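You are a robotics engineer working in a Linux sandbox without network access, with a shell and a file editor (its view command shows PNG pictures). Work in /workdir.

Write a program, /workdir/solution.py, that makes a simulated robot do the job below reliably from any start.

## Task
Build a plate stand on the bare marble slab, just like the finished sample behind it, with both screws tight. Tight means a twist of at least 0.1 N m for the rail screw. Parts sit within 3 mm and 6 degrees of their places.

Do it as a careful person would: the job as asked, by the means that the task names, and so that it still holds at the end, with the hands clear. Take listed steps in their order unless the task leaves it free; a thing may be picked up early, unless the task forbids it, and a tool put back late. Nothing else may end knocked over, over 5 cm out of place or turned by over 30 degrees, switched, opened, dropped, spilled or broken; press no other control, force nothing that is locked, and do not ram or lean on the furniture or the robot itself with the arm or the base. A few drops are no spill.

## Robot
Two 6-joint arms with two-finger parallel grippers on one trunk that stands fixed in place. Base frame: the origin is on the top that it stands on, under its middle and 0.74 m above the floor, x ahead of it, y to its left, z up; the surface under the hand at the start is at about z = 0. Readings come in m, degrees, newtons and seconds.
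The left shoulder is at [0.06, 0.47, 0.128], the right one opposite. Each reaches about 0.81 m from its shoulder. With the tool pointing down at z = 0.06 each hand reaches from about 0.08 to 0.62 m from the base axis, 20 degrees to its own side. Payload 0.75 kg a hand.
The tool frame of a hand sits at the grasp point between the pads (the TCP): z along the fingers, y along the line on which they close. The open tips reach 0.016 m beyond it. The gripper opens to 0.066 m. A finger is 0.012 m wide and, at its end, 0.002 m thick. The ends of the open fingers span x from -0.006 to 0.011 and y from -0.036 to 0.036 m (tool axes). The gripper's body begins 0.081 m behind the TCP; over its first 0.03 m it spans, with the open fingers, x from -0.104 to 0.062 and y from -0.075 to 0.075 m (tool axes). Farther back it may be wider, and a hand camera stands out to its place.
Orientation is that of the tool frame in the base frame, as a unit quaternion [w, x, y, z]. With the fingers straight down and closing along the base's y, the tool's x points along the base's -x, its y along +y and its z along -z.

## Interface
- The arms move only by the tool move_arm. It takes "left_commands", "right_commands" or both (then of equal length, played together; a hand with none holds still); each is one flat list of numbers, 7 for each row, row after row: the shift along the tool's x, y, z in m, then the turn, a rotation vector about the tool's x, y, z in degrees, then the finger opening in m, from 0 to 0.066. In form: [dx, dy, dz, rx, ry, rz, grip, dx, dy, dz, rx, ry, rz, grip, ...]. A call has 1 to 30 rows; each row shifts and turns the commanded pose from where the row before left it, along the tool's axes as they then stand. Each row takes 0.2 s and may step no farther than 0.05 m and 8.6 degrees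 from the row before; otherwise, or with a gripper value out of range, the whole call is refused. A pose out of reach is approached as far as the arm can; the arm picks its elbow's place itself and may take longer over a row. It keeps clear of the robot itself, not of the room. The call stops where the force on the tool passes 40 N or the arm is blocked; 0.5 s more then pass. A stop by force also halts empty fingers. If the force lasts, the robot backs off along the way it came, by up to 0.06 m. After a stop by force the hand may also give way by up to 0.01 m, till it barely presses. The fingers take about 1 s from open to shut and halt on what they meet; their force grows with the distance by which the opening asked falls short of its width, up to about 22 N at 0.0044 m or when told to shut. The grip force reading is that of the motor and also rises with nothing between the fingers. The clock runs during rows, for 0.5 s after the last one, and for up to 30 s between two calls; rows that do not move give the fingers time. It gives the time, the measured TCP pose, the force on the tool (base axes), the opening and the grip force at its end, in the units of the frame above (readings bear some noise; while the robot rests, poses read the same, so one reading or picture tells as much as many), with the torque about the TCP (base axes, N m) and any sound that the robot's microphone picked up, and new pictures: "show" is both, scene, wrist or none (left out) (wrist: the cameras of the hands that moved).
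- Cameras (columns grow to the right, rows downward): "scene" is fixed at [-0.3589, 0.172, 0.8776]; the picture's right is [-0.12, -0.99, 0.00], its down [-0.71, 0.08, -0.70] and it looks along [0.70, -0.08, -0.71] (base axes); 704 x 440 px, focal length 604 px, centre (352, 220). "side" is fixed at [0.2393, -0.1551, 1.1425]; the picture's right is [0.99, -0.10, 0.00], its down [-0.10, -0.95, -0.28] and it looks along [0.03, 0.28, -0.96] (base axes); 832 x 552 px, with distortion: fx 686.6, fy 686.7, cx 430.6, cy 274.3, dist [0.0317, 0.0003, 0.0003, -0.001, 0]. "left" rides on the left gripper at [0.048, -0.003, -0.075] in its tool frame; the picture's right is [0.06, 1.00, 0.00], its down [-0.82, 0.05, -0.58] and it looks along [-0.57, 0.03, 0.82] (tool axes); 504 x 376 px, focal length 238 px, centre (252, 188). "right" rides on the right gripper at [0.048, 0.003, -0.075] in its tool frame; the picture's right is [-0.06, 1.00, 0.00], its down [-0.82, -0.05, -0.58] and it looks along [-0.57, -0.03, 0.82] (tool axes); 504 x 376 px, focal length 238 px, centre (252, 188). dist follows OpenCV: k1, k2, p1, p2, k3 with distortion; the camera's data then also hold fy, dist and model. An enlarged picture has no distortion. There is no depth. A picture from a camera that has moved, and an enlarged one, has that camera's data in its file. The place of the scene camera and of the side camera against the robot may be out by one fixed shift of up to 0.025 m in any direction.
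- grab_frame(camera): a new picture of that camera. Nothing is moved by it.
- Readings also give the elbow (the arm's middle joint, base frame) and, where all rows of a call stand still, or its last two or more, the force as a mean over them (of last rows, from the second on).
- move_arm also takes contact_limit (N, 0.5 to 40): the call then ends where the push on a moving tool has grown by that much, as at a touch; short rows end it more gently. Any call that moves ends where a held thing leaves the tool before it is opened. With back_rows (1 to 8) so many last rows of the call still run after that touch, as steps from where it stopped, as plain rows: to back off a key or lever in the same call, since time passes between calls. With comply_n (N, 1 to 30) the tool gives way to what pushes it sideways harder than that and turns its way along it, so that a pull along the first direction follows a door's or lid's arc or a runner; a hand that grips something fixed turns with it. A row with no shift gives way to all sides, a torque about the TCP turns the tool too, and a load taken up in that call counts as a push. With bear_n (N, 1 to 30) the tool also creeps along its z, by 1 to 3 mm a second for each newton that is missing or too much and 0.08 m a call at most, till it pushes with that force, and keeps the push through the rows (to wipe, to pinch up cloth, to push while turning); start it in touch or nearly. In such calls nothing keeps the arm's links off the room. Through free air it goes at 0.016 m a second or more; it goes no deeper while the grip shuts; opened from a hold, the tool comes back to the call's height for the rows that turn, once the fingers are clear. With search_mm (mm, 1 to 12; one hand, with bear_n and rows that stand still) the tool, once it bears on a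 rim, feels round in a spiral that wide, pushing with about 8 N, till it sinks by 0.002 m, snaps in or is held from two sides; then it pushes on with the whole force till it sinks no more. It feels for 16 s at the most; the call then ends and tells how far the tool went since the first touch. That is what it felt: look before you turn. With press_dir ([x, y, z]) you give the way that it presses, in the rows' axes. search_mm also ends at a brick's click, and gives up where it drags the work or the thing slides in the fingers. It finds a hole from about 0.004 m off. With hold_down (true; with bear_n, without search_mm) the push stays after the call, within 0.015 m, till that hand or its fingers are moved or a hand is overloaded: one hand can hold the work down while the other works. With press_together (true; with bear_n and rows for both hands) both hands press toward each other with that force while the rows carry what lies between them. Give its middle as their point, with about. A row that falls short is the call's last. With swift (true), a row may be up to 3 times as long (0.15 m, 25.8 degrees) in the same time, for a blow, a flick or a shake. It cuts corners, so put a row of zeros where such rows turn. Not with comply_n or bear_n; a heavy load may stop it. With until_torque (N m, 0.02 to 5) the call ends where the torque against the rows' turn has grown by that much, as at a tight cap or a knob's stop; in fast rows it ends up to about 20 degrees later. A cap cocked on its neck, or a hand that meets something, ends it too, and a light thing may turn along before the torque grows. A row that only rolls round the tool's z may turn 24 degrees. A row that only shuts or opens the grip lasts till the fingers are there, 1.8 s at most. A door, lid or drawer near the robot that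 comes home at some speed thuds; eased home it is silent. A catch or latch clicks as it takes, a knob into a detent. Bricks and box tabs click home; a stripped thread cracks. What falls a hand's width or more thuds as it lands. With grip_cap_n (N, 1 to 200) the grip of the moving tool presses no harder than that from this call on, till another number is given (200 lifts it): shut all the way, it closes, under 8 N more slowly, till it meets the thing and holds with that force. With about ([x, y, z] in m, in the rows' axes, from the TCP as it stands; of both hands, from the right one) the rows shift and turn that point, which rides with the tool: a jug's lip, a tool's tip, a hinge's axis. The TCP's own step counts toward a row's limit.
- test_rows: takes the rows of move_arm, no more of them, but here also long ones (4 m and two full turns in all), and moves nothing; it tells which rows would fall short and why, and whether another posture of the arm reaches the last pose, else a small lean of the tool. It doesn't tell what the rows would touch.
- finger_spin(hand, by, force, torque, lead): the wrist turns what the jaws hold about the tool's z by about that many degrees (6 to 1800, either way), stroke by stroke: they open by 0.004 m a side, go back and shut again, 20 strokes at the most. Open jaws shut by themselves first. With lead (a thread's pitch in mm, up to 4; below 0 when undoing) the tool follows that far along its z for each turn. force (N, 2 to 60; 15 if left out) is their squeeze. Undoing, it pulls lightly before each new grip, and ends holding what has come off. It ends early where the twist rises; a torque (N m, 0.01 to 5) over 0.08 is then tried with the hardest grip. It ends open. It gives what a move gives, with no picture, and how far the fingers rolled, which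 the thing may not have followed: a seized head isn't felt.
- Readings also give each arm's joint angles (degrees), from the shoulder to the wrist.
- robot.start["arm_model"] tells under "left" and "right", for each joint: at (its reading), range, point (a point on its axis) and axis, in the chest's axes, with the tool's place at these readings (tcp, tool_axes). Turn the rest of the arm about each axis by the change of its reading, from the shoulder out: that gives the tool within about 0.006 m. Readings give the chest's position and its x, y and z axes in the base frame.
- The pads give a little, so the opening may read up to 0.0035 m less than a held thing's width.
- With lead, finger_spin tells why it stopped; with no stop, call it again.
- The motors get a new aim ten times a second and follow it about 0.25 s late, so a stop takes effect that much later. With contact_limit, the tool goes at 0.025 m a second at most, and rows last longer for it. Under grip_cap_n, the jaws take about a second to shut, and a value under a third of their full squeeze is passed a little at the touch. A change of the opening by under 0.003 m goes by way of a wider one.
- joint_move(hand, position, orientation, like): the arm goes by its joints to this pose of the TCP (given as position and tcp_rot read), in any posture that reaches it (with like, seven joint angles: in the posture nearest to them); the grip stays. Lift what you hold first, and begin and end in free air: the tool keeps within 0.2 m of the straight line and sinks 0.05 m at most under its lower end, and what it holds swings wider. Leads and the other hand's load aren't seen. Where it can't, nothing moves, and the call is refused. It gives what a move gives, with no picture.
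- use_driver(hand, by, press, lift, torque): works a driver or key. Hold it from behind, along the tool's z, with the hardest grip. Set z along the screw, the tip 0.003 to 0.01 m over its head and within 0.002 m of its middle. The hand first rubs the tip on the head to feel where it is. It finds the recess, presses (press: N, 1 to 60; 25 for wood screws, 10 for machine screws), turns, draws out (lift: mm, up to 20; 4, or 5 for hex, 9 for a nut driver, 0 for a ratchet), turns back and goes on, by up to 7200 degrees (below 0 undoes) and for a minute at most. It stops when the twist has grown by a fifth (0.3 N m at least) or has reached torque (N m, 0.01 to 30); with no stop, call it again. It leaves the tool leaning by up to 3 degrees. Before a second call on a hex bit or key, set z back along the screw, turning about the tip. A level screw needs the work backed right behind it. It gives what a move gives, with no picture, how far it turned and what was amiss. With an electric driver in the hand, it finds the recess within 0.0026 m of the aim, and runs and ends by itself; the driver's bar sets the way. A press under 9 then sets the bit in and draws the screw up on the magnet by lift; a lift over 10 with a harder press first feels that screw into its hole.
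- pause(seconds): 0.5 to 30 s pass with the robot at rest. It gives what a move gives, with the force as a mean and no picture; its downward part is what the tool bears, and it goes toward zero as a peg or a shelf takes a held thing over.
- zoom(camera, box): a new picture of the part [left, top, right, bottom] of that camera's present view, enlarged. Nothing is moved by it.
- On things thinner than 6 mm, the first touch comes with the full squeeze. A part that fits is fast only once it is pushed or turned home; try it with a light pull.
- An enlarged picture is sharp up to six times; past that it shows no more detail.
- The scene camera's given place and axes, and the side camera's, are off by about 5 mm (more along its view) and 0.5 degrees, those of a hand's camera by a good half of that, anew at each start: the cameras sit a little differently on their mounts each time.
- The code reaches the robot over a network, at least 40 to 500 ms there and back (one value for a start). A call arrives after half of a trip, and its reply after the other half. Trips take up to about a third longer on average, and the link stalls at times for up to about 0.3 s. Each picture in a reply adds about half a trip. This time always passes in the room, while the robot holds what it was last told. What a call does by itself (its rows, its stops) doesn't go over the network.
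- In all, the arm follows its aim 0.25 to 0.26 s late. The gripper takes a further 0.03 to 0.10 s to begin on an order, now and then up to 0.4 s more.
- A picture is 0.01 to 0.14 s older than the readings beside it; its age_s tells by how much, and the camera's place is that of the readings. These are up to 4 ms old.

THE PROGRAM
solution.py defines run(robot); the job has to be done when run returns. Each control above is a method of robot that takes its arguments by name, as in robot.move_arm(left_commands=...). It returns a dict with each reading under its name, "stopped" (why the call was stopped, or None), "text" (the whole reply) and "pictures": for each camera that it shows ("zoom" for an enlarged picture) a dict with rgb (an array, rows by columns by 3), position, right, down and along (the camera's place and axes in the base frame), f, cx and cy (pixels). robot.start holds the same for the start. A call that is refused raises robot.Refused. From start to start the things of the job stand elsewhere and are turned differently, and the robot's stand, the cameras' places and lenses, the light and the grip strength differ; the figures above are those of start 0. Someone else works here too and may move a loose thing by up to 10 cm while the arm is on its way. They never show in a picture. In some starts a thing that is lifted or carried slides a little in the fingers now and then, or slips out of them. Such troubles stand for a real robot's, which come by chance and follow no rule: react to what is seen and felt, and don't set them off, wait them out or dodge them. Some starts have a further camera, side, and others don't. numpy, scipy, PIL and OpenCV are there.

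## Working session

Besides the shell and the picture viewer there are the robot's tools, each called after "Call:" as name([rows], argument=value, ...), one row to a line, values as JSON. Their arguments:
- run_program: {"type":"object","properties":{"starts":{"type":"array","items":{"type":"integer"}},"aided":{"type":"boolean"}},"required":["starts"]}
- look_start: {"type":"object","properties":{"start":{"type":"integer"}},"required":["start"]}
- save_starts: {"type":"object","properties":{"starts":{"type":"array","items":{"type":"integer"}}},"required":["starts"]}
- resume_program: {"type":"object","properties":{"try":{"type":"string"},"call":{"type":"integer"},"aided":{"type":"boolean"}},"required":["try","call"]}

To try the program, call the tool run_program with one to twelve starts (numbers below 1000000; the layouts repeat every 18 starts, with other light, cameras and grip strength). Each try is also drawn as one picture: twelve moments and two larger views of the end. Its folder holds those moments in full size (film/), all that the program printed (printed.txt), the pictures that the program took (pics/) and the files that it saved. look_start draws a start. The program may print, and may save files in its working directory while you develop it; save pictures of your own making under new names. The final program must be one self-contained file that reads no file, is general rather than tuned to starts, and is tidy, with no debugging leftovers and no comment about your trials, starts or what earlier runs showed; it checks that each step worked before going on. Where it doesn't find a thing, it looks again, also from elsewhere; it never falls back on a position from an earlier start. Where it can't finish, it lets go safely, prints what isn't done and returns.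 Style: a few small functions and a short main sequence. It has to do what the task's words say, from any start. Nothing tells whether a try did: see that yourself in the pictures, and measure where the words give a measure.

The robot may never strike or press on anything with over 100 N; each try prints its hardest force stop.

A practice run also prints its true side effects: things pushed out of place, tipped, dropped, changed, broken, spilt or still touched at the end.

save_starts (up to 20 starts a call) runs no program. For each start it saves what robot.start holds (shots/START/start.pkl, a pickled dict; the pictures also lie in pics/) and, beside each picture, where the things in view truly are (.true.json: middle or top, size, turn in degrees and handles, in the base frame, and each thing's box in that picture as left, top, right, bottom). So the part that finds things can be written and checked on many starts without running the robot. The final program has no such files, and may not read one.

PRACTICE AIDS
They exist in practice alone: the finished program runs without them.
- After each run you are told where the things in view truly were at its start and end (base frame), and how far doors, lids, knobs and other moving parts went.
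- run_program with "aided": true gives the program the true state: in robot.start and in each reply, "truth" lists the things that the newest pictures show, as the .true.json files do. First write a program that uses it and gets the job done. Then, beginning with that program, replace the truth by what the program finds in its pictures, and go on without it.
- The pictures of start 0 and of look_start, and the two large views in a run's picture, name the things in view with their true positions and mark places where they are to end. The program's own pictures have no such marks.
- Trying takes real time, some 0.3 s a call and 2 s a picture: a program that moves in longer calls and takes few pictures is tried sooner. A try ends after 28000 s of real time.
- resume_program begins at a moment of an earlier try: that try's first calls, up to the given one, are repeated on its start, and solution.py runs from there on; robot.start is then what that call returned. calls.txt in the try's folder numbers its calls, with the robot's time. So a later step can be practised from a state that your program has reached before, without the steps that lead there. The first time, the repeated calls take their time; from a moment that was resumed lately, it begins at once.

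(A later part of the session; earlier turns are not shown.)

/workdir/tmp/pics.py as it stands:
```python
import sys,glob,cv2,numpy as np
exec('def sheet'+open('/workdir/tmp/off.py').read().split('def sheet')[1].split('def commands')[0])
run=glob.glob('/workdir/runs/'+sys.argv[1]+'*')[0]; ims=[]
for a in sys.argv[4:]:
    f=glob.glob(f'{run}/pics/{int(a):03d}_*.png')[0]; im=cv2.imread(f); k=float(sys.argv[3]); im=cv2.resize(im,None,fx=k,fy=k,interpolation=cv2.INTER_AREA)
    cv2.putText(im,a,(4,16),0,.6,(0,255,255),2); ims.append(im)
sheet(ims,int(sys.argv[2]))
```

```bash
cd /workdir && ls runs/063_start216/pics | grep png | sed -n 1,60p | tr '\n' ' '; echo; sed -n 150,180p runs/063_start216/calls.txt | tr '\n' ';'; echo; sed -n 1109,1270p solution.py
```

```text
000_left.png 000_right.png 000_scene.png 000_side.png 003_left.png 006_left.png 008_left.png 011_left.png 014_left.png 016_left.png 019_left.png 022_left.png 024_left.png 027_left.png 029_left.png 032_left.png 034_left.png 039_left.png 042_left.png 053_left.png 064_left.png 076_left.png 082_left.png 084_left.png 094_left.png 098_left.png 101_left.png 110_left.png 114_left.png 116_left.png 126_left.png 129_left.png 135_left.png 143_left.png 148_left.png 157_left.png 158_zoom.png 171_left.png 172_zoom.png 183_left.png 185_left.png 187_left.png 247_left.png 250_left.png 268_left.png 276_left.png 278_zoom.png 288_left.png 290_left.png 293_left.png 350_left.png 352_left.png 368_left.png 370_left.png 374_left.png 376_left.png 392_left.png 393_zoom.png 397_left.png 398_zoom.png 
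150 231.4 s move_arm;151 232.9 s move_arm;152 233.8 s move_arm;153 235.5 s move_arm;154 236.4 s move_arm;155 242.6 s move_arm;156 243.4 s move_arm;157 245.1 s move_arm;158 246.4 s move_arm;159 247.6 s move_arm;160 248.9 s move_arm;161 250.3 s move_arm;162 251.6 s move_arm;163 253.2 s move_arm;164 254.5 s move_arm;165 256.1 s move_arm;166 257.6 s move_arm;167 258.8 s move_arm;168 260.1 s move_arm;169 261.4 s move_arm;170 265.1 s move_arm;171 266.4 s move_arm;172 270.0 s move_arm;173 271.7 s move_arm;174 273.1 s move_arm;175 276.8 s move_arm;176 278.0 s move_arm;177 281.7 s move_arm;178 283.4 s move_arm;179 284.6 s move_arm;180 288.2 s move_arm;
# ---------------------------------------------------------------- putting it in its place

def inspect(part, view):
    """Finds how a part sits in the fingers, in which it may have swung or slid; tells whether it was seen."""
    pivot = shift(PAD, 0, part.depth)
    seats = [pivot @ turn(1, angle) @ inv(pivot) @ part.seat @ slide
             for slide in [np.eye(4), *part.slides] for angle in part.likely_swings(view)]
    model = above(part.edges, inv(part.support.pose) @ part.pose, part.support.top)
    fits = [Fit(view, moved(model, seat), view.arm.pose, part.play) for seat in seats]
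    best = best_of(fits)
    if fits[best].share > 0.28:
        part.settle(view.arm, fits[best].pose @ seats[best])
    return fits[best].share > 0.28


def lower(arm, part, target):
    """Lowers a part step by step till it is home or meets something; tells whether it has gone in."""
    arm.hover(target(part.entry + 0.005), apply(part.seat, part.foot))
    for step, height in enumerate(np.linspace(part.entry - 0.005, -0.001, int(part.entry / 0.006) + 1)):
        arm.move(target(height), 0.2, free=False)
        if part.swings and step == 0:
            inspect(part, arm.look())
        if part.height > height + (0.005 if step else 0.0028):
            break
    return part.height < part.entry / 2


def spiral(count, step):
    """The count-th of some sideways shifts that lie ever farther round the middle."""
    return turn(2, 2.4 * count) @ shift(step * np.sqrt(max(count - 1, 0))) @ turn(2, -2.4 * count)


def view_home(bench, part):
    """Looks at the home of a part, from its vantage if it has one, and corrects the place of its support."""
    if part.vantage is not None:
        bench.travel(within_reach(part.support.pose @ part.home @ part.vantage), LOW if bench.held else 0.0)
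    return refit(bench, part.support)


def insert(bench, part):
    """Brings the held part into its place, trying a little farther round each time that it lands on the rim."""
    arm, nudge = bench.arm, np.eye(4)
    angle = placing(bench, part, inv(part.seat), bench.room())[1]

    def target(height):
        return part.support.pose @ part.home @ shift(z=height) @ nudge @ turn(2, angle) @ inv(part.seat)

    if part.swings:
        view_home(bench, part)
    bench.travel(target(part.entry + 0.027), LOW)
    for count in range(16):
        view, nudge = refit(bench, part.support), spiral(count, 0.0004)
        if not inspect(part, arm.zoom(view, part.pose[:3, 3]) if part.name == "screw" else view):
            raise Trouble(f"the {part.name} is not seen in the fingers")
        if lower(arm, part, target):
            return
        if part.slender and abs(part.height - part.entry) > 0.002:
            part.seat = part.seat @ shift(z=part.entry - part.height)
        arm.move(shift(z=0.027) @ arm.pose, 0.4)
    raise Trouble(f"the {part.name} does not go into its place")


def shows_black(view, part):
    """Whether the hole of a part is still to be seen, black in the wood round it."""
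    drawn, _ = plan(view, view.bright, part.entry, (-0.01, -0.01, 0.01, 0.01), 0.001, part.support.pose @ part.home)
    return np.median(drawn[8:13, 8:13]) < 0.1 * np.median(drawn)


def check(bench, part):
    """Looks whether a part is home."""
    if part.vantage is not None:
        bench.arm.grip = OPEN
    view = view_home(bench, part)
    sight(part, view, np.maximum(IN_HOLE, 0.002))
    if norm((part.seat - part.home)[:3, 3]) > 0.003 or part.name == "peg" and shows_black(view, part):
        raise Trouble(f"the {part.name} is not home")


def mount(bench, part):
    """Takes a part to its place."""
    if part is not bench.held:
        fetch(bench, part)
    insert(bench, part)
    part.base, part.seat = part.support, part.home
    let_go(bench.arm, part)
    check(bench, part)
    part.placed = True


# ---------------------------------------------------------------- running the screws down by hand

STROKE = (135, -135)  # the wrist's roll in degrees at the start and at the end of a stroke
HEAD, BESIDE = 0.004, -0.015  # the height of a screw's head, and where the rail is touched beside it
FINGERTIPS, LOOSE_GRIP = np.array([0, 0, TIP]), 0.018


def over(screw, tip, height, roll=STROKE[0], aside=0.0):
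    """The pose with a tip at a height over the rail at a screw, and the wrist rolled so many degrees."""
    point = apply(screw.support.pose, (0, RAIL_END + aside, RAIL[2] + height))
    ahead = np.degrees(np.arctan2(*(point - SHOULDER)[1::-1]))
    return tool_pose(point, ahead + roll) @ pose(-tip)


def roll_to(arm, screw, tip, height, roll, push=0.0):
    tools = [over(screw, tip, height, angle) for angle in np.linspace(arm.roll, roll, 30)]
    arm.follow(tools, 3, free=False, push=push, swift=True)


def touch(arm, screw, tip, start, aside=0.0):
    """Lowers a tip from a height till it bears on something and stays behind; gives its height there."""
    before = 0.002
    for height in np.arange(start, -0.025, -0.003):
        tool = over(screw, tip, height, aside=aside)
        arm.move(tool, 0.2, free=False)
        short = arm.miss(tool, tip)[2]
        if short > max(0.002, before + 0.0015):
            return height + short
        before = short
    raise Trouble("the hand meets nothing at the screw")


def feel_rail(bench, screw, tip):
    """Touches the rail beside a screw with a tip; gives how much farther the tip stands out than was thought."""
    bench.travel(over(screw, tip, 0.025, aside=BESIDE), LOW if bench.held else 0.0)
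    refit(bench, screw.support)
    longer = touch(bench.arm, screw, tip, 0.006, BESIDE)
    bench.arm.move(over(screw, tip, longer + 0.018, aside=BESIDE), 0.5, free=False)
    return longer


def twirl(arm, screw, tip, height):
    """One stroke of the fingers. They turn the screw above its thread, and so draw the rail into line."""
    roll_to(arm, screw, tip, height + 0.003, STROKE[0])
    arm.move(over(screw, tip, height), 0.2, free=False)
    arm.fingers(0)
    if arm.opening < screw.width / 2:
        raise Trouble("the fingers missed the head of the screw")
    screw.support.seat = screw.support.home
    roll_to(arm, screw, tip, height, STROKE[1], push=4)
    arm.fingers(LOOSE_GRIP)


def run_down(bench, screw):
    """Turns a screw in with the fingers, till they feel that its head is nearly down on the rail."""
    arm = bench.arm
    for _ in range(4):
        check(bench, screw.support)
        arm.grip = 0
        tip = FINGERTIPS + (0, 0, feel_rail(bench, screw, FINGERTIPS))
        arm.move(over(screw, tip, 0.017))
        head = touch(arm, screw, tip, 0.009)
        arm.move(over(screw, tip, head + 0.008), 0.5, free=False)
        arm.fingers(LOOSE_GRIP)
        if abs(head - HEAD) < 0.0015:
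            screw.home = screw.seat = screw.home @ shift(z=-screw.travel)
            return
        for height in np.arange(head - 0.006, -0.002, -0.00075)[:8]:
            twirl(arm, screw, tip, max(height, -0.001))
        arm.move(over(screw, tip, 0.02, arm.roll), 0.5, free=False)
    raise Trouble("a screw does not go down")
```

View /workdir/runs/063_start216/film.png

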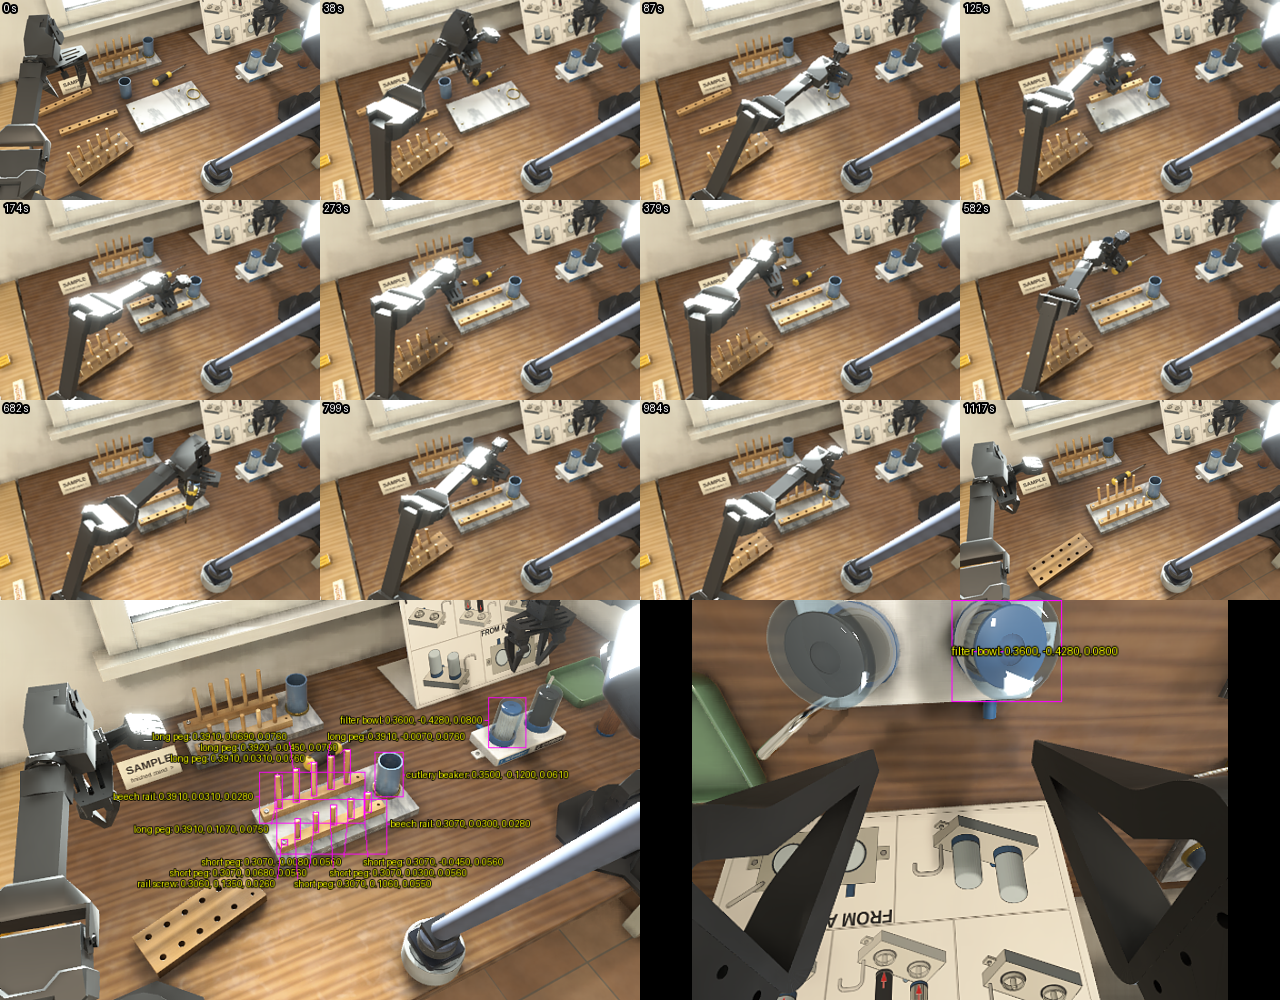

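```bash
cd /workdir && python3 tmp/pics.py 063_start216 3 0.85 148 157 158 171 172 183 && echo ok
```

```text
ok
```

View /workdir/tmp/a.png

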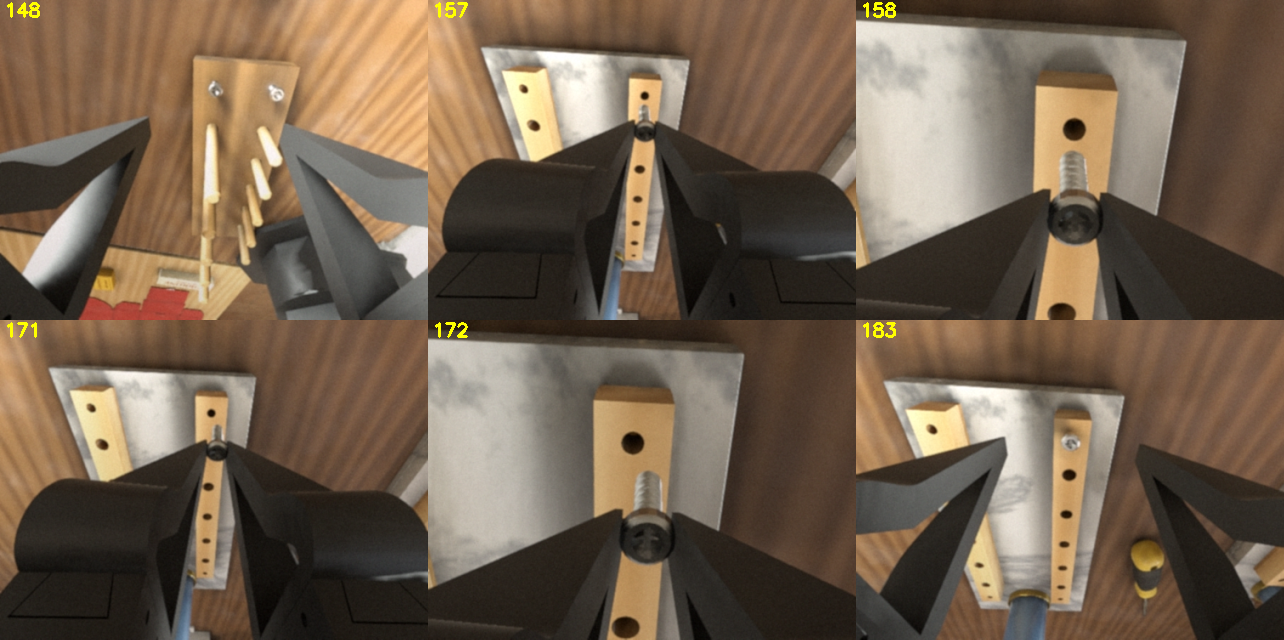

